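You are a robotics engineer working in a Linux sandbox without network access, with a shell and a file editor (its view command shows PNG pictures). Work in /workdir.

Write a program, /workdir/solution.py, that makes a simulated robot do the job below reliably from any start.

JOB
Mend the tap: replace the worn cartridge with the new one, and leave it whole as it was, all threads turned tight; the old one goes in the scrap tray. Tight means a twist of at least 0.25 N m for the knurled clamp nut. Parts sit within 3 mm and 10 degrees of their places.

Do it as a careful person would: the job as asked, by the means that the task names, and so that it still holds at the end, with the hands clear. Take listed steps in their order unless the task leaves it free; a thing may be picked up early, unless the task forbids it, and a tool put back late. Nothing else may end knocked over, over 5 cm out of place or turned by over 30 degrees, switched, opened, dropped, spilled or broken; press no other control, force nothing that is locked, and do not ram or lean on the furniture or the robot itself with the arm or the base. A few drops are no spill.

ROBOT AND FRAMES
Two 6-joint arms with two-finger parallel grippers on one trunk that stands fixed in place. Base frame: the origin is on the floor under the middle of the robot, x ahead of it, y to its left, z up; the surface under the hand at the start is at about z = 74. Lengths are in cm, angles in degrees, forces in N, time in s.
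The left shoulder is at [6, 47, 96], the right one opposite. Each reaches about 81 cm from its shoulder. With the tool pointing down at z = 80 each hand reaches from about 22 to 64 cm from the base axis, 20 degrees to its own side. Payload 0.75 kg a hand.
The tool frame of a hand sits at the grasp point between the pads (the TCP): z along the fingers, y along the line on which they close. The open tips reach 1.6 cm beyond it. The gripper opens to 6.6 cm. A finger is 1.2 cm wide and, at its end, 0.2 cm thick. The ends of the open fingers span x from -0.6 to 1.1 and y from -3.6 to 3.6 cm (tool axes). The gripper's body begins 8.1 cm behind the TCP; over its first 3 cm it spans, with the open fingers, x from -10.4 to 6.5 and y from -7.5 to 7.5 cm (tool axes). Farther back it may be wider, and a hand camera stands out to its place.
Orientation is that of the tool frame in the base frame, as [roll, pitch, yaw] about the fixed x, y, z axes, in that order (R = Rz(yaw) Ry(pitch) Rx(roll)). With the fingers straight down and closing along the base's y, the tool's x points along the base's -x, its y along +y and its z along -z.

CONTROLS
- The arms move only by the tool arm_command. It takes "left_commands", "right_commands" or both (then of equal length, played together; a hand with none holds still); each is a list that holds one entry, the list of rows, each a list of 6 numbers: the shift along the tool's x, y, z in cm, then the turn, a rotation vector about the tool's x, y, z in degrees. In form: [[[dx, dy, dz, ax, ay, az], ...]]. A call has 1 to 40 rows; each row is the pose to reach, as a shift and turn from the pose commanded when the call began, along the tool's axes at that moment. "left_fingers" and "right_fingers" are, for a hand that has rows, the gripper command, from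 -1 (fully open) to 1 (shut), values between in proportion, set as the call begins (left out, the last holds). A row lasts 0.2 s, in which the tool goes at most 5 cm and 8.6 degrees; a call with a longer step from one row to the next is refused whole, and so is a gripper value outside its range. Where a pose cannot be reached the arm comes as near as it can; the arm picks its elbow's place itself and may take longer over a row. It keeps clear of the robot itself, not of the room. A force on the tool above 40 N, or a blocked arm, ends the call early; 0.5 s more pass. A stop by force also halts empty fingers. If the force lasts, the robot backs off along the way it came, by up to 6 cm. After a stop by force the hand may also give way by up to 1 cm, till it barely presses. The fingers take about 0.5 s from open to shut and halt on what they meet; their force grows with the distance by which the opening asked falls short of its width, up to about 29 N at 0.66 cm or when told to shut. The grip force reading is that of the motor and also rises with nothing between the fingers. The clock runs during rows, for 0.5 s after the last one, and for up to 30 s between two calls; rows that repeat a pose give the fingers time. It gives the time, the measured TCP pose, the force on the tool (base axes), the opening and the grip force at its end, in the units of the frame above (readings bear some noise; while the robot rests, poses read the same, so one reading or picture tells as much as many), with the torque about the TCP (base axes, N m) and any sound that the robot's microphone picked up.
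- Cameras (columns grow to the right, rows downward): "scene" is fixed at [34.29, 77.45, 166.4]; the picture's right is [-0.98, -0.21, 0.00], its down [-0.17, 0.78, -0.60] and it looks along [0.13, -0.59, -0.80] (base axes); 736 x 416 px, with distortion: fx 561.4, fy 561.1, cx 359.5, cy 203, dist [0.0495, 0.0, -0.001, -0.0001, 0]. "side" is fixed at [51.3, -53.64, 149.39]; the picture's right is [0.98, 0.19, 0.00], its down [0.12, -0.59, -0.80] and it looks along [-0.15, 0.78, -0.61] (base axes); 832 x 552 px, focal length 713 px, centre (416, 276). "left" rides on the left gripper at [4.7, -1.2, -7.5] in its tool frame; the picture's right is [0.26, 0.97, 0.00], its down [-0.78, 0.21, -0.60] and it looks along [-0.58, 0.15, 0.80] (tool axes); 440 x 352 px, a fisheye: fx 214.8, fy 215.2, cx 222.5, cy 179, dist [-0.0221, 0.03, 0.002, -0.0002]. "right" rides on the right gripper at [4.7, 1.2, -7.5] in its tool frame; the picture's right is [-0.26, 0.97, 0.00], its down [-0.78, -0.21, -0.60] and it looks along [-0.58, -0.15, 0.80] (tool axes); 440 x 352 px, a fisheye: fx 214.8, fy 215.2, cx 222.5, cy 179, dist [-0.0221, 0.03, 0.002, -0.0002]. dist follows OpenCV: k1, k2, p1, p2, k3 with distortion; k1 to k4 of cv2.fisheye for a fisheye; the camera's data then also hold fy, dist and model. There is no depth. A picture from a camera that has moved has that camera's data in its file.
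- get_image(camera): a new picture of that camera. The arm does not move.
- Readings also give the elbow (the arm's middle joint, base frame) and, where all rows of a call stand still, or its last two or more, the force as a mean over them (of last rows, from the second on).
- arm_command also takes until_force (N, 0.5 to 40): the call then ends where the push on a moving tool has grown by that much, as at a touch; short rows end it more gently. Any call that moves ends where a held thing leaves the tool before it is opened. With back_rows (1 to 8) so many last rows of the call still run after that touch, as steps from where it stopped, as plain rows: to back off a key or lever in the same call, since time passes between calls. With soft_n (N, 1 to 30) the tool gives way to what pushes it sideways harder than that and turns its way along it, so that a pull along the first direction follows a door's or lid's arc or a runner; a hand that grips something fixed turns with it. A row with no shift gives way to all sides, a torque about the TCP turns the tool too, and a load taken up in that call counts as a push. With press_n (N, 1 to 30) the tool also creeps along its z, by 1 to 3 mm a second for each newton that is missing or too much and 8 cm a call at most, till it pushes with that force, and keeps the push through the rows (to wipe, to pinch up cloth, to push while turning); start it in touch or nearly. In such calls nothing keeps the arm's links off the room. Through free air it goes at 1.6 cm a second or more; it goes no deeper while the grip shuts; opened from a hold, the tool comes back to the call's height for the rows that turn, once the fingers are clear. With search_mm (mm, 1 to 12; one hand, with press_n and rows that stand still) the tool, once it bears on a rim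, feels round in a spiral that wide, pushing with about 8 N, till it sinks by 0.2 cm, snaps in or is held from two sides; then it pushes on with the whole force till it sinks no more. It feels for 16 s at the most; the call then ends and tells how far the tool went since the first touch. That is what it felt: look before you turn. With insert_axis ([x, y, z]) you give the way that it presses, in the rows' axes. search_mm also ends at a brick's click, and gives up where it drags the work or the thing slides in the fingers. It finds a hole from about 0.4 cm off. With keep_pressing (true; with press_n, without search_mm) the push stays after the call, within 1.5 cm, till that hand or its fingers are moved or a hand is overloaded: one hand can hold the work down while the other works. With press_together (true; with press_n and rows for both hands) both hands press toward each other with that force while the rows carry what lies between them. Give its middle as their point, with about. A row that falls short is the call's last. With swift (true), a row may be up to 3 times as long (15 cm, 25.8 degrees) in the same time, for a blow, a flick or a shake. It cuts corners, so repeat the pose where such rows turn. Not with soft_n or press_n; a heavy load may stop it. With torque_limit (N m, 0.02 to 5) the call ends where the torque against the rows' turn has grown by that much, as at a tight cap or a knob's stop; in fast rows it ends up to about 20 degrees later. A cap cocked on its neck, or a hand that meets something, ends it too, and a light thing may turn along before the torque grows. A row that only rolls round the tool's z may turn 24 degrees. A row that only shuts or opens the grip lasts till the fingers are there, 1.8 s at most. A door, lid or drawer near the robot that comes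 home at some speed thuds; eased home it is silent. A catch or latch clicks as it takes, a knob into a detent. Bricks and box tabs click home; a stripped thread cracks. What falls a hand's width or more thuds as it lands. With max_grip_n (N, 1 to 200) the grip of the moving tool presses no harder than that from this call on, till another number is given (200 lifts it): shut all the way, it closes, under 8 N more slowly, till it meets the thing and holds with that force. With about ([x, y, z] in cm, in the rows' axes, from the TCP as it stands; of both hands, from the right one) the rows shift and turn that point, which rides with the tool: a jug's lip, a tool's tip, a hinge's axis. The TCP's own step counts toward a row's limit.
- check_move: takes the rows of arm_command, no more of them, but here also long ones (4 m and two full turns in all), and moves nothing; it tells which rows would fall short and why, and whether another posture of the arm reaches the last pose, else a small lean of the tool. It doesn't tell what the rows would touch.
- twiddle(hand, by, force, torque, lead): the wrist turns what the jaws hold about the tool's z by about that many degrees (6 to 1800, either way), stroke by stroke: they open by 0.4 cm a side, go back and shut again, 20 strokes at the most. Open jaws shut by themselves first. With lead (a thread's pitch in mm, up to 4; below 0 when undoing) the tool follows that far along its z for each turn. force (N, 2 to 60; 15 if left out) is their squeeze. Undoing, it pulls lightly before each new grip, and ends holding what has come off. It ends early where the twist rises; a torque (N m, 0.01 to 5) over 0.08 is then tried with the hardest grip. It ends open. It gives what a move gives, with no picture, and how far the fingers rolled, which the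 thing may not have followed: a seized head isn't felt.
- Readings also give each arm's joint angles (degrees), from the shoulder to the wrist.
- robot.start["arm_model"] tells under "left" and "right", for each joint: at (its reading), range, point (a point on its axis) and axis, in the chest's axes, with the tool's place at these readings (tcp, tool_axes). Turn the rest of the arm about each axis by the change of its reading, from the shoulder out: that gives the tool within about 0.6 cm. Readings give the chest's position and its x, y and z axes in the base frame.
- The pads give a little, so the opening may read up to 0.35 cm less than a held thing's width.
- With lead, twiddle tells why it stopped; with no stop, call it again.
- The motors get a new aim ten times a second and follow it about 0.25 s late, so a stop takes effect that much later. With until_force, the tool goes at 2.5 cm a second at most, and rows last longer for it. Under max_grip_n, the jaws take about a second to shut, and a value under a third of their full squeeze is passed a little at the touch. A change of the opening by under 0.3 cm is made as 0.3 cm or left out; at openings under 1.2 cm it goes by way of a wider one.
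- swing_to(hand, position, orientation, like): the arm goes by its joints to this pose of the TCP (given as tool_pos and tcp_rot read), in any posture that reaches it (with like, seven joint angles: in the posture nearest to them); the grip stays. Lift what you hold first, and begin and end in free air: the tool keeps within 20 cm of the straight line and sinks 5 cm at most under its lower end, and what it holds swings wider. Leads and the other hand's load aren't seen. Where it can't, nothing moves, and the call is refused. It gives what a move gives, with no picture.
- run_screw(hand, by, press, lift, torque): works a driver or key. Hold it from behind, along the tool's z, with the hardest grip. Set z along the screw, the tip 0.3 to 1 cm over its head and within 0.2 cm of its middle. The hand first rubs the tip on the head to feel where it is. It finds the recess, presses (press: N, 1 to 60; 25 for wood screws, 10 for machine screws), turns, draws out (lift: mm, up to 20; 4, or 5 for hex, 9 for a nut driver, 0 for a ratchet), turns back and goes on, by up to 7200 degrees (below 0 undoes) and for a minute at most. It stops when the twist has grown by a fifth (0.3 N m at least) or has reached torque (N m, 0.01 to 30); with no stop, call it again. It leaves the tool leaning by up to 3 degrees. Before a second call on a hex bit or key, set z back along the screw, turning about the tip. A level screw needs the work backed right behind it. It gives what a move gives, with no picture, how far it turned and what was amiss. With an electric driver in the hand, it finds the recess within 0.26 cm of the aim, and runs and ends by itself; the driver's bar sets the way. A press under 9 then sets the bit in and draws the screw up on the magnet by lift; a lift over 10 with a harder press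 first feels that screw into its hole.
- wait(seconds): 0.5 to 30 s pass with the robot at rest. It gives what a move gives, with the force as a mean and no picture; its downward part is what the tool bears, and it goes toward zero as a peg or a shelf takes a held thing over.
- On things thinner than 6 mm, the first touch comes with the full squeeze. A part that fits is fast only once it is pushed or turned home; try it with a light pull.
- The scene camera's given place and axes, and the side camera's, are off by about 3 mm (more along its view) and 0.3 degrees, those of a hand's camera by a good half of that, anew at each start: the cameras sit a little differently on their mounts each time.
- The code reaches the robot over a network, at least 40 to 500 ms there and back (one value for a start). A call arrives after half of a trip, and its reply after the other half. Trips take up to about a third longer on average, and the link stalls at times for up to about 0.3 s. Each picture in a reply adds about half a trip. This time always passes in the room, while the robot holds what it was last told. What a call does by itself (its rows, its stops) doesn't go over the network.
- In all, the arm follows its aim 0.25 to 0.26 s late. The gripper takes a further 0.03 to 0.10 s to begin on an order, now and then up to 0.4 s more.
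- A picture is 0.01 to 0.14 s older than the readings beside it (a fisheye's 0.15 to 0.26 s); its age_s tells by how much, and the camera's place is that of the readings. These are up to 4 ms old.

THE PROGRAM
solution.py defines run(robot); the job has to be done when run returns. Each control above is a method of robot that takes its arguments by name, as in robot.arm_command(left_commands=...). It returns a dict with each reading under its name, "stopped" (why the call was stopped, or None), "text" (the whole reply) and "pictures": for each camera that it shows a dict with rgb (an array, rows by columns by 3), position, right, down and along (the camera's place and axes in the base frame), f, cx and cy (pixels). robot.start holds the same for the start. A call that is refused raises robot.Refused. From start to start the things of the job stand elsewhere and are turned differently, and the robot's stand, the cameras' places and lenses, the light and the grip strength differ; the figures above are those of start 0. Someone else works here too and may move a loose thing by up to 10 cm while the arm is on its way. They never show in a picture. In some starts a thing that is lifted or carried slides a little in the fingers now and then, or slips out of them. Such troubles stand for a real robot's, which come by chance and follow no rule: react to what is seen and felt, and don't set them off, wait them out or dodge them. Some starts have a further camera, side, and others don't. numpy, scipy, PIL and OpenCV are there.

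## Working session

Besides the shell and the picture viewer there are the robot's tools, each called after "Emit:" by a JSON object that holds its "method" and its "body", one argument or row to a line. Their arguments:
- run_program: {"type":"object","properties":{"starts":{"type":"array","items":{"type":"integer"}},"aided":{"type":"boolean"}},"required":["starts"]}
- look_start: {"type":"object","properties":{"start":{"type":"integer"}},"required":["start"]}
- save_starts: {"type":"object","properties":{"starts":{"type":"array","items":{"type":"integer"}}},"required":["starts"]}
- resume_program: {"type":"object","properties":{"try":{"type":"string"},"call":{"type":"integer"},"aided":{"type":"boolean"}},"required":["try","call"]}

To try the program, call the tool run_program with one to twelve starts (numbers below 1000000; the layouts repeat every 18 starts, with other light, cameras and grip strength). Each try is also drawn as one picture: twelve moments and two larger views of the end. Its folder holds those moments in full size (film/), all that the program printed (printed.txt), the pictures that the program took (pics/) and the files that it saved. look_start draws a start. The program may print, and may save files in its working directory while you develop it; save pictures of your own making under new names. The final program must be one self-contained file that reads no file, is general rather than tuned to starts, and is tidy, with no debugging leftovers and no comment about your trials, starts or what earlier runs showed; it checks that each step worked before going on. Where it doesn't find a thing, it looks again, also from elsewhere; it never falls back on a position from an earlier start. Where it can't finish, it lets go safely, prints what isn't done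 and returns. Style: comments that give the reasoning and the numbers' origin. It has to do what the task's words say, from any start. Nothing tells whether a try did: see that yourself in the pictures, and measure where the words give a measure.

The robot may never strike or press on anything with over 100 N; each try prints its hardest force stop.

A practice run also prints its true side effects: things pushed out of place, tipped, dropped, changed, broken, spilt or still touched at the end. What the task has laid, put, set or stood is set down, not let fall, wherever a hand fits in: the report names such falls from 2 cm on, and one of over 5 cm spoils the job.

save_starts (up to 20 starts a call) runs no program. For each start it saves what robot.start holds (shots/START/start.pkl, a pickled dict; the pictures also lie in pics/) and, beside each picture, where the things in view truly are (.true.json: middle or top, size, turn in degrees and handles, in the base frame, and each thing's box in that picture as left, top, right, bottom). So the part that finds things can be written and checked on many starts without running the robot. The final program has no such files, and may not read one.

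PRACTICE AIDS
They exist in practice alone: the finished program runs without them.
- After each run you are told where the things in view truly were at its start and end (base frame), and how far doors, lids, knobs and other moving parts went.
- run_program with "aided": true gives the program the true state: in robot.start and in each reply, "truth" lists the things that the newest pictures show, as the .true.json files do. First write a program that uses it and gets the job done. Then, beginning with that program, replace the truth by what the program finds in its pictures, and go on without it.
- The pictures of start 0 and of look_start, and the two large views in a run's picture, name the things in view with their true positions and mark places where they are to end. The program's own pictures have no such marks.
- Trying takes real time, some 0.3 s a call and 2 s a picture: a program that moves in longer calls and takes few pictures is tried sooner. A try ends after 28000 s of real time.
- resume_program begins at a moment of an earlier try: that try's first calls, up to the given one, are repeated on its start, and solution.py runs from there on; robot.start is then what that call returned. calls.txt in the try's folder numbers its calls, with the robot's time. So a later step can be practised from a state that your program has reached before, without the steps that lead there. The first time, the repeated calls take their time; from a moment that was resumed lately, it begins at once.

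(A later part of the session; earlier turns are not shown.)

```bash
cd /workdir && ls && wc -l src/*.py && cat src/a_head.py src/b_camera.py src/c_bench.py
```

```text
__pycache__
dev
pics
runs
shots
solution.py
src
start0
v
   95 src/a_head.py
  143 src/b_camera.py
  158 src/c_bench.py
  242 src/d_hand.py
  112 src/e_find.py
  224 src/f_part.py
  535 src/h_job.py
 1509 total
"""Replace the worn cartridge of a mixer tap.

The leaflet gives the stack from below: cartridge (lug in the notch), pressure ring, clamp nut,
shroud, lever (over the spout).  The left hand takes the stack off, stands the parts on the
bench and puts them back.  A cartridge that lies, or has to go, beyond its reach is passed on
by way of a spot on the bench that both hands reach.

The fits leave under a millimetre of play, while the arms' readings are off by millimetres and
degrees.  So the true pose of a hand is measured: the grain of the bench, seen by the fixed
camera, is a map, and each picture of a hand's camera is matched to it.  All places below are
in that map's frame (close to the base frame), in cm and degrees.
"""
import contextlib
import copy
import functools
import itertools

import cv2
import numpy as np
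from scipy.ndimage import gaussian_filter1d, map_coordinates, median_filter, uniform_filter1d
from scipy.optimize import least_squares
from scipy.spatial.transform import Rotation

BENCH_Z = 74.0
COLLAR_Z = BENCH_Z + 12.5       # the rim of the brass collar that takes the cartridge
UP = np.array([0.0, 0.0, 1.0])


class Trouble(Exception):
    """A step did not work and cannot be put right."""


class Mishap(Trouble):
    """A part slipped or would not go in; the step may be tried again."""


# ---------------------------------------------------------------------------------------------
# Geometry
# ---------------------------------------------------------------------------------------------

def turn(vector):
    """Rotation matrix of a rotation vector in degrees."""
    return Rotation.from_rotvec(np.array(vector, float), degrees=True).as_matrix()


def turn_of(matrix):
    """Rotation vector, in degrees, of a rotation matrix."""
    return Rotation.from_matrix(matrix).as_rotvec(degrees=True)


def unit(v):
    return v / (np.linalg.norm(v, axis=-1, keepdims=True) + 1e-12)


def swing(a, b):
    """The smallest rotation that takes direction a to direction b."""
    axis = np.cross(a, b)
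    return turn(unit(axis) * np.degrees(np.arctan2(np.linalg.norm(axis), np.dot(a, b))))


def angle_between(a, b):
    return np.degrees(np.arccos(np.clip(np.dot(unit(a), unit(b)), -1, 1)))


def wrap(angle):
    return (angle + 180) % 360 - 180


def bearing(v):
    return np.degrees(np.arctan2(v[1], v[0]))


def heading(angle):
    return np.array([np.cos(np.radians(angle)), np.sin(np.radians(angle)), 0.0])


def at_height(place, z):
    return np.array([place[0], place[1], z], float)


def apart(a, b):
    """Level distance between two places."""
    return float(np.hypot(a[0] - b[0], a[1] - b[1]))


def upright(R):
    """The orientation with its z axis set vertical."""
    return swing(R[:, 2], UP) @ R


def tool_rot(yaw, lean=0.0):
    """Fingers down, leaning ahead by `lean`.  At yaw 0 the camera is on the robot's side."""
    return turn([0, 0, yaw]) @ turn([0, -lean, 0]) @ np.diag([-1.0, 1.0, -1.0])


# ---------------------------------------------------------------------------------------------
# Pictures
# ---------------------------------------------------------------------------------------------

def blur(image, sigma):
    return cv2.GaussianBlur(image, (0, 0), sigma)


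def disc(radius):
    return cv2.getStructuringElement(cv2.MORPH_ELLIPSE, (2 * int(radius) + 1,) * 2)


class View:
    """One picture, with the lens and the pose (p, R) of its camera."""

    def __init__(self, picture):
        self.rgb = np.asarray(picture["rgb"])
        self.height, self.width = self.rgb.shape[:2]
        self.p = np.array(picture["position"], float)
        u, _, vt = np.linalg.svd(np.array([picture[k] for k in ("right", "down", "along")]).T)
        self.R = u @ vt
        self.focal = np.array([picture["f"], picture.get("fy", picture["f"])], float)
        self.centre = np.array([picture["cx"], picture["cy"]], float)
        self.fisheye = picture.get("model") == "fisheye"
        self.k = np.array(picture.get("dist", np.zeros(5)), float)
        self._tint = None

    def placed(self, p, R):
        """The same picture with another pose of the camera."""
        other = copy.copy(self)
        other.p, other.R = np.array(p, float), R
        return other

    def _bend(self, theta):
        t, k = theta ** 2, self.k
        return 1 + t * (k[0] + t * (k[1] + t * (k[2] + t * k[3])))

    def _distort(self, a, b):
        k, r2 = self.k, a * a + b * b
        gain = 1 + r2 * (k[0] + r2 * (k[1] + r2 * k[4]))
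        return (a * gain + 2 * k[2] * a * b + k[3] * (r2 + 2 * a * a),
                b * gain + k[2] * (r2 + 2 * b * b) + 2 * k[3] * a * b)

    def project(self, points):
        q = (np.asarray(points, float) - self.p) @ self.R
        x, y, z = q[..., 0], q[..., 1], q[..., 2]
        if self.fisheye:
            r = np.hypot(x, y) + 1e-9
            theta = np.arctan2(r, z)
            gain = theta * self._bend(theta) / r
            a, b = x * gain, y * gain
        else:
            z = np.maximum(z, 1e-3)
            a, b = self._distort(x / z, y / z)
        return np.stack([a, b], -1) * self.focal + self.centre

    def rays(self, pixels):
        q = (np.asarray(pixels, float) - self.centre) / self.focal
        a, b = q[..., 0], q[..., 1]
        if self.fisheye:
            r = theta = np.hypot(a, b) + 1e-9
            for _ in range(6):
                theta = r / self._bend(theta)
            rays = np.stack([np.sin(theta) * a / r, np.sin(theta) * b / r, np.cos(theta)], -1)
        else:
            x, y = a, b
            for _ in range(6):
                da, db = self._distort(x, y)
                x, y = x + a - da, y + b - db
            rays = unit(np.stack([x, y, np.ones_like(x)], -1))
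        return rays @ self.R.T

    def hit(self, pixels, z):
        """Where the rays of these pixels meet the level z (far away, if they don't)."""
        d = self.rays(pixels)
        return self.p + d * ((z - self.p[2]) / np.minimum(d[..., 2:], -1e-3))

    def pixels(self):
        return np.stack(np.meshgrid(np.arange(self.width), np.arange(self.height)), -1)

    def shows(self, pixels, margin=3):
        """Whether pixels lie in the picture; a fisheye's corners are dark from 1.09 f on."""
        u, v = pixels[..., 0], pixels[..., 1]
        inside = (u > margin) & (u < self.width - margin) & (v > margin) & (v < self.height - margin)
        if self.fisheye:
            inside &= np.linalg.norm((pixels - self.centre) / self.focal, axis=-1) < 1.06
        return inside

    def sample(self, image, points, how=cv2.INTER_LINEAR):
        """The values of an image of this view at a 2-D array of points."""
        uv = self.project(points).astype(np.float32)
        return cv2.remap(image, uv[..., 0], uv[..., 1], how)

    def tint(self):
        """Redness log(r/g), yellowness log(g/b) and lightness log(g), less those of the bench.

        Measured against the bench, they don't depend on the camera's gain or colour cast.
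        """
        if self._tint is None:
            log = np.log(blur(self.rgb.astype(np.float32), 0.7) + 4)
            tint = np.dstack([log[..., 0] - log[..., 1], log[..., 1] - log[..., 2], log[..., 1]])
            spot = self.hit(self.pixels(), BENCH_Z)
            near = (np.abs(spot[..., 0] - 43) < 25) & (np.abs(spot[..., 1] - 15) < 50)
            warm = tint[near & (tint[..., 0] > 0.03) & (tint[..., 1] > 0.1) & (tint[..., 2] > np.log(50))]
            if len(warm) < 500:
                warm = tint.reshape(-1, 3)
            # The bench has the commonest of the warm colours.
            counts, reds, yellows = np.histogram2d(warm[:, 0], warm[:, 1], 50)
            i, j = np.unravel_index(blur(counts, 1.5).argmax(), counts.shape)
            wood = warm[np.hypot(warm[:, 0] - reds[i], (warm[:, 1] - yellows[j]) / 2) < 0.08]
            self._tint = tint - np.median(wood if len(wood) else warm, 0)
        return self._tint


def level_grid(centre, z, half, step):
    """A square of points at the level z; rows run along x, columns along y."""
    s = np.arange(-round(half / step), round(half / step) + 1) * step
    x, y = np.meshgrid(centre[0] + s, centre[1] + s, indexing="ij")
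    return np.dstack([x, y, np.full_like(x, z)])


def find_edges(view, image, points, tangents, reach, signed=False):
    """Look across the picture of a contour, `reach` pixels to either side, for the best edge.

    Gives the edges' pixels, the contour's normals and the edges' steepness.  With `signed`,
    only edges count that get lighter toward the contour's left.
    """
    uv = view.project(points)
    along = unit(view.project(points + 1e-3 * tangents) - uv)
    normal = np.c_[along[:, 1], -along[:, 0]]
    s = np.arange(-reach - 2, reach + 2.01, 0.25)
    line = uv[:, None] + s[None, :, None] * normal[:, None]
    slopes = np.array([gaussian_filter1d(map_coordinates(
        channel, [line[..., 1], line[..., 0]], order=1, mode="nearest"), 3, axis=1, order=1) * 4
        for channel in np.moveaxis(np.atleast_3d(image), 2, 0)])
    steep = slopes.mean(0) if signed else np.sqrt((slopes ** 2).mean(0))
    # Only true peaks count, and of two like ones the nearer.
    peak = (steep >= np.roll(steep, 1, 1)) & (steep > np.roll(steep, -1, 1)) & (np.abs(s) <= reach)
    best = (steep * peak * (1 - 0.5 * (s / reach) ** 2)).argmax(1)
    rows = np.arange(len(uv))
    return uv + s[best, None] * normal, normal, (steep * peak)[rows, best] * view.shows(uv)


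# ---------------------------------------------------------------------------------------------
# The bench as a map
# ---------------------------------------------------------------------------------------------

def band_pass(image, mask, fine, coarse):
    """Keep the detail between two scales (pixels), from the masked pixels alone."""
    def mean(sigma):
        return blur(image * mask, sigma) / (blur(mask, sigma) + 1e-4)
    return (mean(fine) - mean(coarse)) * mask


class Bench:
    """The grain of the bench from above, and the matching of pictures to it."""

    STEP = 0.125                # cm a cell: about a hand camera's pixel from working height

    def __init__(self):
        x, y = np.meshgrid(np.arange(16, 92, self.STEP), np.arange(-44, 76, self.STEP), indexing="ij")
        self.points = np.dstack([x, y, np.full_like(x, BENCH_Z)])
        self.views = []
        self.hidden = np.zeros((0, 4))      # balls (x, y, z, radius) that may mirror the wood
        self.rebuild()

    def wood(self, view):
        """The picture's log lightness, and the mask of what has the bench's colour."""
        red, yellow, light = np.moveaxis(view.tint(), 2, 0)
        rays = view.rays(view.pixels())
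        usable = (light > -0.9) & (rays[..., 2] < -0.3) & view.shows(view.pixels(), 1)
        plain = usable & (np.abs(red) < 0.1) & (np.abs(yellow) < 0.2)
        # Knots are redder, as the tap's block is, but under 4.5 cm across.
        brown = usable & ~plain & (red > 0) & (red < 0.4) & (np.abs(yellow) < 0.25)
        count, labels, stats, middles = cv2.connectedComponentsWithStats((~plain).astype(np.uint8))
        size = stats[:, 2:4].max(1) * np.linalg.norm(view.hit(middles, BENCH_Z) - view.p, axis=1)
        share = np.bincount(labels.ravel(), brown.ravel(), count) / np.maximum(stats[:, 4], 1)
        mask = plain | ((size / view.focal[0] < 4.5) & (share > 0.95))[labels]
        for ball in self.hidden:
            way = ball[:3] - view.p
            mask &= rays @ unit(way) < np.sqrt(max(0, 1 - ball[3] ** 2 / (way @ way)))
        return (np.log(view.rgb.astype(np.float32).mean(2) + 4),
                cv2.erode(mask.astype(np.uint8), disc(2)).astype(np.float32))

    @staticmethod
    def flatten(view, image, mask, points):
        return (view.sample(image, points, cv2.INTER_CUBIC),
                (view.sample(mask, points) > 0.99).astype(np.float32))

    def rebuild(self):
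        views, self.views = self.views, []
        self.total = np.zeros(self.points.shape[:2], np.float32)
        self.weight = np.zeros_like(self.total)
        for view in views:
            self.add(view)

    def add(self, view):
        """Blend a picture of known pose into the map; finer pixels count for more."""
        image, mask = self.flatten(view, *self.wood(view), self.points)
        distance = np.linalg.norm(self.points - view.p, axis=2)
        cells_a_pixel = distance ** 2 / (view.p[2] - BENCH_Z) / view.focal[0] / self.STEP
        weight = (mask / (1 + cells_a_pixel ** 2)).astype(np.float32)
        self.total += weight * band_pass(image, mask, 0.3, 2.0 / self.STEP)
        self.weight += weight
        self.views.append(view)

    def rescale(self, factor, about):
        """Stretch the map's frame about a point of the bench."""
        self.views = [v.placed(about + factor * (v.p - about), v.R) for v in self.views]
        self.rebuild()

    def is_bare(self, place, radius):
        """Whether the pictures showed nothing but wood round this place."""
        near = np.hypot(self.points[..., 0] - place[0], self.points[..., 1] - place[1]) < radius
        return near.any() and (self.weight[near] > 0).mean() > 0.97

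    def shows_taken(self, view, place, radius):
        """Whether a picture shows something other than wood on much of the square round a place."""
        square = level_grid(place, BENCH_Z, radius, 0.25)
        wood = self.flatten(view, *self.wood(view), square)[1]
        return np.mean(view.shows(view.project(square), 5) & (wood == 0)) > 0.4

    def _layer(self, view, skip):
        """The part of the map that a camera may see, with every skip-th cell."""
        reach = 1.5 * (view.p[2] - BENCH_Z) + 4
        middle = view.hit(view.centre, BENCH_Z) * 0.5 + view.p * 0.5
        if not view.fisheye:
            middle, reach = self.points.mean((0, 1)), 100
        low, high = [np.maximum(0, (middle[:2] + d - self.points[0, 0, :2]) / self.STEP).astype(int)
                     for d in (-reach, reach)]
        part = np.s_[low[0]:high[0]:skip, low[1]:high[1]:skip]
        grain = self.total / (self.weight + 1e-9)
        return (self.points[part], blur(grain, 0.4 * skip)[part],
                (self.weight[part] > 0).astype(np.float32))

    def _refine(self, view, picture, layer, scales, rounds, prior):
        """Gauss-Newton on the camera's pose; gives the view and the grains' correlation."""
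        points, grain, known = layer
        cell = points[1, 0, 0] - points[0, 0, 0]
        image = blur(picture[0], 0.4 * cell / self.STEP)
        start, stiffness = prior
        score = 0.0
        for _ in range(rounds):
            seen, mask = self.flatten(view, image, picture[1], points)
            mask *= known
            ok = cv2.erode(mask, disc(1)) > 0
            if ok.sum() * cell ** 2 < 60:       # less than 60 cm2 of common wood says nothing
                return view, 0.0
            a, b = [band_pass(g, mask, scales[0] / cell, scales[1] / cell) for g in (seen, grain)]
            a, b = a / a[ok].std(), b / b[ok].std()
            dx, dy = [g[ok] for g in np.gradient((a + b) / 2, cell)]
            ray = points[ok] - view.p
            pull = np.c_[dx, dy, -(dx * ray[:, 0] + dy * ray[:, 1]) / ray[:, 2]]
            jacobian = np.c_[pull, np.radians(np.cross(ray, pull))]
            misfit = (a - b)[ok]
            spread = 1.48 * np.median(np.abs(misfit)) + 0.05
            # Steep rays count most; misfits are alike over about 1 cm2, which makes one sample.
            weight = unit(ray)[:, 2] ** 2 / (1 + (misfit / (1.5 * spread)) ** 2) * (cell / spread) ** 2
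            drift = np.r_[view.p - start.p, turn_of(view.R @ start.R.T)]
            step = 1.2 * np.linalg.solve(jacobian.T @ (jacobian * weight[:, None]) + np.diag(stiffness),
                                         jacobian.T @ (weight * misfit) - stiffness * drift)
            view = view.placed(view.p + step[:3], turn(step[3:]) @ view.R)
            score = np.average(a[ok] * b[ok], weights=weight) / np.sqrt(
                np.average(a[ok] ** 2, weights=weight) * np.average(b[ok] ** 2, weights=weight))
            if np.abs(step).max() < 0.08 * cell:
                break
        return view, score

    def _guesses(self, view, picture, layer, spread):
        """The best few poses among tilts of up to `spread` degrees, each at its best shift."""
        points, grain, known = layer
        cell, slack = points[1, 0, 0] - points[0, 0, 0], 5
        target = np.pad(band_pass(grain, known, 0.6, 2.5 / cell), slack)
        image, found = blur(picture[0], 1.6), []
        tilts = np.arange(-spread, spread + 0.1, 2.0)
        for tilt in [(a, b, c) for a in tilts for b in tilts for c in (-3, 0, 3)]:
            guess = view.placed(view.p, turn(tilt) @ view.R)
            seen, mask = self.flatten(guess, image, picture[1], points)
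            seen = np.clip(band_pass(seen, mask * known, 0.6, 2.5 / cell), -0.06, 0.06)
            match = cv2.matchTemplate(target, seen, cv2.TM_CCORR) / (np.linalg.norm(seen) + 1e-6)
            i, j = np.unravel_index(match.argmax(), match.shape)
            found.append((match.max(), guess.placed(view.p + cell * np.array([i - slack, j - slack, 0]),
                                                    guess.R)))
        return [guess for _, guess in sorted(found, key=lambda f: -f[0])[:5]]

    def match(self, view, cm, degrees):
        """The view with its true pose, given one that is good to about so many cm and degrees.

        Also gives the correlation of the picture with the map: about 0.9 where they fit.
        """
        picture = self.wood(view)
        prior = view, 1 / np.repeat([cm, degrees], 3) ** 2.0
        coarse = self._layer(view, 4)
        guesses = self._guesses(view, picture, coarse, 2 * round(degrees)) if degrees >= 2 else [view]
        view, score = max((self._refine(g, picture, coarse, (0.5, 2.5), 8, prior) for g in guesses),
                          key=lambda found: found[1])
        for skip, scales in ((2, (0.25, 1.2)), (1, (0.15, 0.8)))[:2 if view.fisheye else 1]:
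            view, score = self._refine(view, picture, self._layer(view, skip), scales, 7, prior)
        return view, score
```

```bash
cd /workdir && cat src/d_hand.py src/e_find.py
```

```text
# ---------------------------------------------------------------------------------------------
# A hand
# ---------------------------------------------------------------------------------------------

class Hand:
    """One arm with its gripper and camera.  p and R are the tool's true pose."""

    OPEN = 6.6
    TRAVEL_Z = 96.0     # a cartridge hanging from here passes 4 cm over the tap's collar
    # The outline of the +y fingertip, open, as the hand's camera sees it (tool axes).
    FINGERTIP = np.array([[1.04, 4.32, 0.38], [0.91, 3.3, 1.65], [-0.09, 3.27, 1.58], [-0.85, 3.5, -0.51]])

    def __init__(self, robot, side, bench):
        self.robot, self.side, self.bench = robot, side, bench
        self.shoulder = np.array([6.0, 47.0 if side == "left" else -47.0, 96.0])
        self._take(robot.start)
        self.aim_p, self.aim_R = self.sagless(self.read_p, self.read_R)     # the commanded pose
        self.shift, self.twist = np.zeros(3), np.eye(3)         # the true pose less the one read
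        self.matched_at, self.score = None, 0.0
        self.part, self.grasp, self.lean = None, None, 0        # what it holds, and how
        self.home = np.array([28.0, 1.05 * self.shoulder[1], 104.0])
        view = View(robot.start["pictures"][side])
        self.mount_R = self.read_R.T @ view.R
        self.mount = self._find_mount(view.placed(self.read_R.T @ (view.p - self.read_p), self.mount_R))

    def _take(self, reply):
        def reading(name):
            return np.array(reply[f"{self.side}_{name}"], float)
        self.read_p = reading("tool_pos")
        self.read_R = Rotation.from_euler("xyz", reading("tcp_rot"), degrees=True).as_matrix()
        self.force, self.moment = reading("contact_force"), reading("moment")
        self.width = float(reading("width"))
        self.joints = reading("joint angles")
        # The last joint's angle, counted like a yaw.
        self.wrist = self.joints[-1] * (1 if self.side == "left" else -1)
        self.stopped = reply.get("stopped")

    def _find_mount(self, view):
        """The camera's true place on the gripper, from the dark fingertips in its picture."""
        points, tangents = [], []
        for side in (-1, 1):
            corners = self.FINGERTIP * [1, side, 1]
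            for a, b in zip(corners, corners[1:]):
                points += [a + t * (b - a) for t in np.linspace(0.15, 0.85, 8)]
                tangents += [side * (a - b)] * 8
        points, tangents = np.array(points), np.array(tangents)
        grey, given = view.rgb.astype(float).mean(2), view.p
        for reach in (10, 5, 3):
            edges, normals, _ = find_edges(view, grey, points, tangents, reach, signed=True)

            def misfit(p):
                off = ((view.placed(p, view.R).project(points) - edges) * normals).sum(1)
                return np.r_[off, p - given]
            view = view.placed(least_squares(misfit, view.p, loss="cauchy", f_scale=0.5).x, view.R)
        return view.p

    @property
    def p(self):
        return self.read_p + self.shift

    @property
    def R(self):
        return self.twist @ self.read_R

    def azimuth(self, place):
        """The direction in which the arm reaches out for a place: the middle of the wrist's yaw."""
        return bearing(place - self.shoulder)

    def reaches(self, p, R):
        """The wrist lies 20 cm behind the tool point, and gets 60.6 cm from the shoulder."""
        return np.linalg.norm(p - 20 * R[:, 2] - self.shoulder) < 59.5

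    def sagless(self, p, R):
        """The command that holds a pose: the arm's weight bends the shoulder, 1.3 degrees at 50 cm."""
        raised = turn(np.cross(p - self.shoulder, UP) * 1.3 / 50)
        return self.shoulder + raised @ (p - self.shoulder), raised @ R

    def overhead(self, place, R):
        """The point at travelling height over a place, or the nearest that the arm reaches."""
        p = at_height(place, max(place[2], self.TRAVEL_Z))
        while not self.reaches(p, R) and apart(p, self.shoulder) > 30:
            p = p - 0.25 * heading(self.azimuth(p))
        return p

    # -- holding ------------------------------------------------------------------------------

    def hold(self, part):
        """Note the part's pose in the tool's frame."""
        self.part, self.grasp = part, (self.R.T @ (part.foot - self.p), self.R.T @ part.R)

    def load(self):
        """The pose of the held part, if it still sits in the fingers as last noted."""
        return self.p + self.R @ self.grasp[0], self.R @ self.grasp[1]

    def carrying_to(self, foot, yaw):
        """The tool's pose, at about this yaw, that has the held part upright with its foot here."""
        R = tool_rot(yaw, self.lean)
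        R = swing(R @ self.grasp[1][:, 2], UP) @ R
        return foot - R @ self.grasp[0], R

    # -- seeing -------------------------------------------------------------------------------

    def look(self, learn=False):
        """Take a picture, and measure the hand's true pose by it; `learn` adds it to the map."""
        picture = self.robot.get_image(camera=self.side)["pictures"][self.side]
        view = View(picture).placed(self.p + self.R @ self.mount, self.R @ self.mount_R)
        # The readings' error changes by about 0.3 cm and 1 degree over 10 cm.
        way = 100 if self.matched_at is None else np.linalg.norm(self.read_p - self.matched_at)
        cm, degrees = min(1.5, 0.1 + 0.03 * way), min(3, 0.6 + 0.07 * way)
        found, self.score = self.bench.match(view, cm, degrees)
        if self.score < 0.6 and degrees < 2:
            found, self.score = self.bench.match(view, 0.6, 2)
        if self.score < 0.6:
            return view
        R = found.R @ self.mount_R.T
        self.twist, self.shift = R @ self.read_R.T, found.p - R @ self.mount - self.read_p
        self.matched_at = self.read_p
        if learn and self.score > 0.8:
            self.bench.add(found)
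        return found

    # -- moving -------------------------------------------------------------------------------

    def _command(self, rows, **options):
        """Play rows, and keep track of the commanded pose."""
        rows = [[float(v) for v in row] for row in rows]
        self._take(self.robot.arm_command(**{f"{self.side}_commands": [rows]}, **options))
        self.aim_p = self.aim_p + self.aim_R @ rows[-1][:3]
        self.aim_R = self.aim_R @ turn(rows[-1][3:])
        # A stop, or a pose out of reach, makes where the arm got to the commanded pose.
        if self.stopped or np.linalg.norm(self.aim_p - self.read_p) > 4:
            self.aim_p, self.aim_R = self.read_p, self.read_R
        if self.part and (self.width < self.part.width - 0.5 or "left the tool" in str(self.stopped)):
            raise Mishap(f"the {self.part.name} slipped")

    def press(self, force, seconds, way=-UP, **options):
        """Creep straight down (or up) till the hand pushes with this force; then stop pushing."""
        try:
            self._command([np.zeros(6)] * round(seconds / 0.2), press_n=force,
                          insert_axis=(self.aim_R.T @ way).tolist(), **options)
        finally:
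            self.anchor()

    def anchor(self):
        """Command the measured pose anew, for pressing has moved the command by an unknown way."""
        p, R = self.sagless(self.read_p, self.read_R)
        self._take(self.robot.swing_to(
            hand=self.side, position=p.tolist(), like=self.joints.tolist(),
            orientation=Rotation.from_matrix(R).as_euler("xyz", degrees=True).tolist()))
        self.aim_p, self.aim_R = p, R

    def nudge(self, shift, rotation=(0, 0, 0)):
        """Shift and turn the commanded pose (base axes), at most 2.5 cm and 8 degrees a row."""
        row = np.r_[self.aim_R.T @ shift, self.aim_R.T @ rotation]
        count = int(min(39, 1 + 1.58 * max(np.linalg.norm(shift) / 2.5, np.linalg.norm(rotation) / 8)))
        eased = (1 - np.cos(np.pi * np.arange(1, count + 1) / count)) / 2
        self._command([row * part for part in np.r_[eased, 1]])

    def roll(self, angle, rise=0.0, pace=20, **options):
        """Turn the last joint alone; counter-clockwise from above counts positive."""
        count = int(min(39, np.ceil(abs(angle) / pace)))
        row = np.array([0, 0, -rise, 0, 0, -angle])
        self._command([row * min(1, (i + 1) / count) for i in range(count + 1)], **options)

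    def aim_at(self, p, R):
        """Command a pose as it is, without regard to where the hand has got to."""
        p, R = self.sagless(p - self.shift, self.twist.T @ R)
        self.nudge(p - self.aim_p, turn_of(R @ self.aim_R.T))

    def relax(self):
        """Command the pose that the hand is in, so that it neither pushes nor springs off."""
        self.aim_at(self.p, self.R)

    def shut(self, force=200):
        self._command([np.zeros(6)] * 2, max_grip_n=force, **{f"{self.side}_fingers": 1})

    def open(self, width=OPEN):
        """Open the fingers; a jolt halts them, so the order may have to be repeated."""
        self.part = None
        for _ in range(4):
            self._command([np.zeros(6)] * 2, **{f"{self.side}_fingers": 1 - 2 * width / self.OPEN})
            if self.width > width - 0.3 and not self.stopped:
                return
        raise Trouble(f"the {self.side} gripper does not open")

    def move(self, p, R):
        """Go straight to a pose through free air, to within the joints' friction (about 1 cm)."""
        # A big change of yaw has to go the way round that the wrist's stops allow.
        wrist = wrap(bearing(R[:, 1]) - 90 - self.azimuth(p))
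        if abs(wrist - self.wrist) > 100:
            self.roll(np.clip(wrist, -160, 160) - self.wrist)
        self.aim_at(p, R)
        if self.stopped or np.linalg.norm(p - self.p) > 4:
            raise Trouble(f"the {self.side} arm did not get through")

    def correct(self, p, R):
        """Add the pose's error to the command.  Repeated, this works through the friction."""
        self.nudge(p - self.p, turn_of(self.twist.T @ R @ self.read_R.T))

    def lift(self, z):
        """Rise to about this height; friction holds a rising hand back by 1 to 2 cm."""
        for _ in range(3):
            if self.p[2] < z - 1:
                self.nudge(UP * (z + 1 - self.p[2]))

    def travel(self, p, R):
        """Go over everything to a pose."""
        if apart(p, self.p) > 2.5 or np.linalg.norm(turn_of(R @ self.R.T)) > 20:
            if self.p[2] < self.TRAVEL_Z - 2:
                self.move(self.overhead(at_height(self.p, self.TRAVEL_Z + 1), self.R), self.R)
            if np.linalg.norm(self.overhead(p, R) - p) > 0.5:
                self.move(self.overhead(p, R), R)
        self.move(p, R)

    def descend(self, p, R):
        """Go down to a grasp in steps, each of which corrects the sideways error.

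        Gives False if something holds the hand up before it gets there.  The force reading is
        mostly friction, which swings by 5 N, so only its growth since the last free step counts.
        """
        free = None
        for _ in range(20):
            z, left = self.p[2], self.p[2] - p[2]
            if left < 0.04:
                return True
            asked = min(max(0.8, left / 3), left + 0.02)
            # From 2.8 cm down the open fingers pass the shroud, with 0.5 cm to spare.
            if left > 2.8 and abs(R[:, 1] @ (p - self.p)) > 0.25:
                asked = np.clip(left - 3.4, 0, asked)
            self.correct(at_height(p, z - asked), R)
            if z - self.p[2] > 0.6 * asked:
                free = self.force[2] if free is None else min(self.force[2], free + 1)
            if self.stopped or self.force[2] > 8 + (5 if free is None else free):
                break
        return self.p[2] < p[2] + 0.4

    def park(self):
        """Out of the other arm's way and of the fixed camera's view."""
        if np.linalg.norm(self.p - self.home) > 5:
            self.travel(self.home, tool_rot(0))


# ---------------------------------------------------------------------------------------------
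# Finding things by their colours (as tints, so against the bench; grey is -0.2, -0.33)
# ---------------------------------------------------------------------------------------------

def is_block(red, yellow, light):
    return (red > 0.09) & (red < 0.38) & (yellow > -0.08) & (light < -0.25) & (light > -1.2)


def is_tray(red, yellow, light):
    return (red > 0.3) & (yellow < -0.05) & (light > -1.6)


def is_blue(red, yellow, light):
    return (red < -0.36) & (yellow < -0.6)


def is_wood(red, yellow, light):
    return (np.abs(red) < 0.1) & (np.abs(yellow) < 0.2) & (light > -0.9)


def colour_map(view, colour, grid):
    """The share of that colour at the points of a level grid."""
    mask = colour(*np.moveaxis(view.tint(), 2, 0)) & view.shows(view.pixels(), 0)
    return view.sample(mask.astype(np.float32), grid)


def find_block(view):
    """The middle of the brown block that bears the tap (3 cm high, 10 by 14), or None."""
    grid = level_grid([47, 15], BENCH_Z + 3, 30, 0.25)
    brown = colour_map(view, is_block, grid)
    i, j = np.unravel_index(blur(brown, 16).argmax(), brown.shape)
    brown = cv2.morphologyEx(brown * (np.linalg.norm(grid - grid[i, j], axis=2) < 13), cv2.MORPH_OPEN, disc(3))
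    if brown.sum() / 16 < 50:       # cm2; the tap itself hides a third of the block
        return None
    return at_height(cv2.minAreaRect(grid[brown > 0.5][:, :2].astype(np.float32))[0], BENCH_Z)


def find_tray(view, near, reach):
    """The middle of the red tray (12 by 10, 2.5 high) within `reach` of a place, or None.

    The rectangle is sought that holds the most red and the least wood, so it may be partly hidden.
    """
    cell = 0.25
    grid = level_grid(near, BENCH_Z + 1.5, reach + 8, cell)
    votes = (colour_map(view, is_tray, grid) - colour_map(view, is_wood, grid)) * cell ** 2
    square = level_grid((0, 0), 0, 8, cell)
    areas = np.max([cv2.filter2D(votes, -1, np.float32(
        (np.abs(square @ heading(a)) < 6) & (np.abs(square @ heading(a + 90)) < 5)))
        for a in range(0, 180, 6)], axis=0)
    if areas.max() < 55:            # cm2, of 120
        return None
    return at_height(grid[areas > areas.max() - 2].mean(0), BENCH_Z)


def find_blue(view, near, reach):
    """The foot of the blue cartridge within `reach` of a place, or None.

    It is blue from 1 to 4.5 cm over the bench and, unlike the leaflet's print, stands on wood.
    """
    cell = 0.25
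    levels = [level_grid(near, BENCH_Z + z, reach + 5, cell) for z in (0, 1.5, 3, 4.5)]
    blue = np.mean([blur(colour_map(view, is_blue, grid), 0.6 / cell) for grid in levels[1:]], axis=0)
    score = blue * (blur(colour_map(view, is_wood, levels[0]), 3 / cell) > 0.25)
    if score.max() < 0.45:
        return None
    return levels[0][np.unravel_index(score.argmax(), score.shape)]


def find_dots(view, near, reach):
    """The pixels of the red and the blue dot on a lever whose top is near this place, or None.

    The dots are 0.6 cm across and 1.2 cm apart.  Differences of the colour channels show them
    alike whether the chrome round them mirrors something dark or light.
    """
    r, g, b = np.moveaxis(view.rgb.astype(np.float32), 2, 0)
    strengths, cell = (r - 2 * g + b, b - r), 0.075
    grid = level_grid(near, near[2], reach + 1.5, cell)
    red, blue = [blur(s, 0.15 / cell) - blur(s, 0.5 / cell)
                 for s in (view.sample(strength, grid) for strength in strengths)]
    best = 0, None
    for angle in range(0, 360, 10):
        step = heading(angle)[:2] * DOT_GAP / cell
        both = np.minimum(red, cv2.warpAffine(blue, np.c_[np.eye(2), -step[::-1]], blue.shape[::-1]))
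        at = np.unravel_index(both.argmax(), both.shape)
        if both[at] > best[0]:
            best = both[at], grid[at] + np.outer([0, DOT_GAP], heading(angle))
    if best[0] < 6:                 # grey levels; the dots give 15 to 50, the rest under 4
        return None
    pixels, found = view.pixels(), []
    for strength, place in zip(strengths, best[1]):
        uv = view.project(place)
        for _ in range(3):
            size = np.linalg.norm(pixels - uv, axis=2) * np.linalg.norm(place - view.p) / view.focal[0]
            floor = np.median(strength[(size > 0.45) & (size < 0.7)])
            weight = strength[size < 0.55] - floor
            weight = np.clip(weight / weight.max(), 0.3, 0.7) - 0.3
            uv = weight @ pixels[size < 0.55] / weight.sum()
        found.append(uv)
    return np.array(found)


def meet(origins, directions):
    """The point nearest to some rays, and how far the worst of them passes by it."""
    across = np.eye(3) - directions[:, :, None] * directions[:, None, :]
    point = np.linalg.solve(across.sum(0), np.einsum("nij,nj->i", across, origins))
    return point, np.linalg.norm(np.einsum("nij,nj->ni", across, point - origins), axis=1).max()


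DOT_GAP = 1.2
LEVER_TOP = BENCH_Z + 17.5
```

```bash
cd /workdir && cat src/f_part.py
```

```text
# ---------------------------------------------------------------------------------------------
# The round parts
# ---------------------------------------------------------------------------------------------

GREY = (-0.19, -0.27)


class Part:
    """A round part of the tap.  Its pose (foot, R) is that of its foot, with z along its axis."""

    name = ""
    drums = rims = ()   # its solid, as (radius, bottom, top), and its edges, as (radius, height)
    matt = False        # whether its sides show too; polished ones mirror the wood
    face = None         # a circle (radius, height) on which it shows its tint (red, yellow)
    tint = None
    seat_z = None       # the height of its foot in the whole tap
    entry = None        # how far over its seat it can first catch on something
    sunk = None         # how far over its seat it is past that, and stops at worst in its fit
    tight_fit = False
    grip = None         # the height of the tool point over its foot
    width = None        # the fingers' opening on it
    squeeze = 200       # newtons; 200 is all that the gripper has
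    spans = (0,)        # the points along its x axis that need room on the bench
    aim = None          # the bearing that its x axis has in the tap, where that matters

    def __init__(self):
        self.foot, self.R = None, np.eye(3)

    def on_tap(self):
        return self.foot[2] > BENCH_Z + 8

    def grasp_point(self, foot, R):
        """The tool point that has the pads' middle (0.25, 0, 0.8 in the tool) on its axis.

        A leaning fingertip reaches lower with its corner, so it is held that much higher.
        """
        return foot + (self.grip - 0.8 + 0.4 * apart(R[:, 2], (0, 0))) * UP - R @ [0.25, 0, 0.8]

    def outline(self, view, foot, R, count):
        """Points and tangents (in the part's axes) of the contours that a camera sees."""
        eye, points, tangents = R.T @ (view.p - foot), [], []
        for radius, z in self.rims:
            for angle in np.linspace(0, 360, count, endpoint=False):
                points.append(at_height(radius * heading(angle), z))
                tangents.append(heading(angle + 90))
        for radius, bottom, top in self.drums:
            if self.matt and apart(eye, (0, 0)) > 2 * radius:
                aside = np.degrees(np.arccos(radius / apart(eye, (0, 0))))
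                for z in np.linspace(bottom + 0.3, top - 0.3, count // 8):
                    points += [at_height(radius * heading(bearing(eye) + a), z) for a in (-aside, aside)]
                    tangents += [UP, UP]
        points = np.array(points)
        sight = points[:, None] + unit(eye - points)[:, None] * np.arange(0.1, 8, 0.1)[:, None]
        r, z = np.hypot(sight[..., 0], sight[..., 1]), sight[..., 2]
        hidden = np.any([(r < radius - 0.02) & (z > bottom) & (z < top)
                         for radius, bottom, top in self.drums], axis=(0, 2))
        if foot[2] > BENCH_Z + 8:       # on the tap, what is under the collar's rim is covered
            hidden |= foot[2] + points[:, 2] < COLLAR_Z - 0.5
        return points[~hidden], np.array(tangents)[~hidden]

    def _guesses(self, view, foot, R, slack):
        """The few feet, within the slack, at which the most edges run along the contours."""
        dv, du = np.gradient(blur(np.log(view.rgb.astype(np.float32) + 20), 1.2), axis=(0, 1))
        tensor = np.dstack([(du * du).sum(2), (du * dv).sum(2), (dv * dv).sum(2)])
        # From 3 % a pixel on, faint edges count almost as much as strong ones.
        tensor = blur(tensor / (tensor[..., :1] + tensor[..., 2:] + 0.03 ** 2), 1.0)
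        tensor *= view.shows(view.pixels())[..., None]
        step = max(2.5 * np.linalg.norm(foot + self.grip * R[:, 2] - view.p) / view.focal[0], slack[0] / 60)
        shifts = np.stack(np.meshgrid(*[np.arange(-int(s / step), int(s / step) + 1) * step
                                        for s in slack]), -1).reshape(-1, 3)
        points, tangents = self.outline(view, foot, R, 24)
        places = foot + shifts[:, None] + points @ R.T
        u, v = np.moveaxis(unit(view.project(places + 0.01 * tangents @ R.T) - view.project(places)), 2, 0)
        uu, uv, vv = np.moveaxis(view.sample(tensor, places), 2, 0)
        scores = ((uu - vv) * (v * v - u * u) - 4 * uv * u * v).mean(1)
        guesses = []
        while len(guesses) < 4 and scores.max() > 0:
            best = shifts[scores.argmax()]
            guesses.append((foot + best, R))
            scores[np.linalg.norm(shifts - best, axis=1) < 0.5] = 0
        return guesses

    def _refine(self, view, foot, R, prior, slack):
        """Fit the contours to the edges; gives the share of them that was seen, and the pose."""
        def pose(x):
            return prior + x[:3], turn([x[3], x[4], 0]) @ R

        def off(x):
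            at, rotation = pose(x)
            return ((view.project(at + points @ rotation.T) - edges) * normals).sum(1)

        def misfit(x):
            # Neighbouring edges err alike, so each counts little, and far ones hardly at all.
            return np.r_[0.5 * weight * np.arctan(off(x) / 0.7), 2 * x / slack]
        x = np.r_[foot - prior, 0, 0]
        for reach in (4, 3, 2):
            at, rotation = pose(x)
            points, tangents = self.outline(view, at, rotation, 48)
            edges, normals, steep = find_edges(
                view, view.rgb.astype(np.float32), at + points @ rotation.T, tangents @ rotation.T, reach)
            weight = np.clip(steep / 2 - 0.5, 0, 1)     # grain and noise give 1 grey level a pixel
            x = x + least_squares(lambda step: misfit(x + step), np.zeros(5), max_nfev=15).x
        at, rotation = pose(x)
        face = np.array([[at_height(self.face[0] * heading(a), self.face[1]) for a in range(0, 360, 15)]])
        tint = np.median(view.sample(view.tint(), at + face @ rotation.T)[0], axis=0)
        return np.mean(weight * (np.abs(off(x)) < 1)) * (apart(tint, self.tint) < 0.35), at, rotation

    def fit(self, view, foot, R, aside, height, tilt):
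        """How well (0 to 1) the picture shows the part near a pose, and the pose that it shows.

        It may be off by so many cm aside and in height, and by so many degrees of tilt.
        """
        slack = np.array([aside, aside, height, tilt, tilt])
        fits = [self._refine(view, *guess, foot, slack) for guess in self._guesses(view, foot, R, slack[:3])]
        return max(fits, key=lambda found: found[0], default=(0.0, foot, R))


class Lever(Part):
    """Its x axis runs along the blade; the blue dot is on its +y side."""

    name = "lever"
    drums, rims = [(2.1, 0, 2.3), (1.9, 2.3, 2.57)], [(2.1, 2.3), (1.9, 2.57)]
    face, tint = (1.4, 2.57), GREY
    seat_z, entry, sunk, tight_fit = BENCH_Z + 14.9, 1.7, 1.1, True
    grip, width = 2.1, 4.06
    spans = (0, 7)

    def _guesses(self, view, foot, R, slack):
        top = self.drums[-1][2]
        dots = find_dots(view, foot + top * UP, slack[0])
        if dots is None:
            return []
        heights = foot[2] + top + np.arange(-int(slack[2] / 0.4), int(slack[2] / 0.4) + 1) * 0.4
        return [((red + blue) / 2 - top * UP, turn(UP * (bearing(blue - red) - 90)))
                for red, blue in (view.hit(dots, z) for z in heights)]


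class Shroud(Part):
    name = "shroud"
    drums, rims = [(2.75, 0, 3.3), (2.35, 3.3, 3.7)], [(2.75, 3.3), (2.35, 3.7), (1.2, 3.7)]
    face, tint = (1.8, 3.7), GREY
    seat_z, entry, sunk, tight_fit = BENCH_Z + 11.1, 2.9, 1.5, True
    grip, width = 2.5, 5.39


class Nut(Part):
    name = "clamp nut"
    drums, rims = [(2.45, 0, 2.47)], [(2.45, 2.47), (1.19, 2.47)]
    face, tint = (1.8, 2.47), (0.02, 0.49)
    seat_z, entry, sunk = BENCH_Z + 11.5, 2.0, 0.85
    grip, width = 2.2, 4.86
    PITCH, THREAD = 0.15, 0.6       # cm a turn, and cm from tight to free


class Ring(Part):
    name = "pressure ring"
    drums, rims = [(1.9, 0, 0.85)], [(1.9, 0), (1.9, 0.85), (1.16, 0.85)]
    face, tint = (1.5, 0.85), GREY
    seat_z, entry, sunk = BENCH_Z + 12.6, 2.5, 0.35
    grip, width, squeeze = 1.85, 3.68, 15

    def grasp_point(self, foot, R):
        """On the tap the fingertips have to stay over the collar, which is wider than the ring."""
        return super().grasp_point(foot, R) + 0.25 * UP * (foot[2] > BENCH_Z + 8)


class WornCartridge(Part):
    """Body, neck and stem; it is held by the neck.  Its x axis points to the lug."""

    name = "worn cartridge"
    drums, matt = [(1.75, 0, 3.25), (1.06, 3.25, 5.3), (0.43, 5.3, 7.15)], True
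    rims = [(1.75, 0.1), (1.75, 3.25), (1.06, 5.3), (0.43, 5.35), (0.43, 7.15)]
    face, tint = (0.75, 5.3), (-0.03, -0.13)
    seat_z, entry, sunk, tight_fit = BENCH_Z + 9.3, 3.2, 2.6, True
    grip, width = 5.35, 2.06


class NewCartridge(WornCartridge):
    name = "new cartridge"
    tint = (-0.62, -0.82)
    lug_read_at = None              # where it stood when the lug's direction was read


def find_collar(view, near):
    """The middle of the empty seat's brass rim, and the share of its outline that was seen.

    Only its outer edge (radius 2.07), where chrome turns yellow, is free of walls and shadows.
    """
    yellow = view.rgb[..., 0].astype(np.float32) - view.rgb[..., 2]
    outward = np.array([heading(a) for a in range(0, 360, 5)])

    def rim(xy):
        return at_height(xy, COLLAR_Z) + 2.07 * outward

    def off(xy):
        return ((view.project(rim(xy)) - edges) * normals).sum(1)
    middle = near[:2]
    for reach in (10, 5, 3):
        edges, normals, steep = find_edges(view, yellow, rim(middle), np.cross(UP, outward), reach, signed=True)
        weight = np.clip(steep / 6 - 0.3, 0, 1)
        middle = least_squares(lambda xy: weight * off(xy), middle, loss="cauchy", f_scale=0.5).x
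    return at_height(middle, COLLAR_Z), np.mean(weight * (np.abs(off(middle)) < 1))


def find_mark(view, centre, radius, width):
    """The bearing of the bluest stretch, `width` cm long, of a level circle.

    That is the blue lug against the wood, or the notch in the brass collar.  Also gives how many
    times more it stands out than any other stretch.
    """
    image = view.rgb[..., 2].astype(np.float32) - view.rgb[..., 1]
    angles = np.arange(0.0, 360)
    circle = centre + np.array([[r * heading(a) for a in angles] for r in radius + np.array([-0.05, 0, 0.05])])
    profile = view.sample(image, circle).mean(0)
    profile = np.maximum(profile, 0.6 * np.median(profile))     # lit or shaded, yellow is yellow
    span = round(np.degrees(width / radius))
    profile = profile - median_filter(profile, 3 * span, mode="wrap")
    means = uniform_filter1d(profile, span, mode="wrap")
    off = wrap(angles - means.argmax())
    weight = (np.clip(profile / means.max(), 0.3, 0.7) - 0.3) * (np.abs(off) < 0.8 * span)
    return (wrap(means.argmax() + weight @ off / weight.sum()),
            means.max() / max(means[np.abs(off) > 1.2 * span].max(), 2.0))
```

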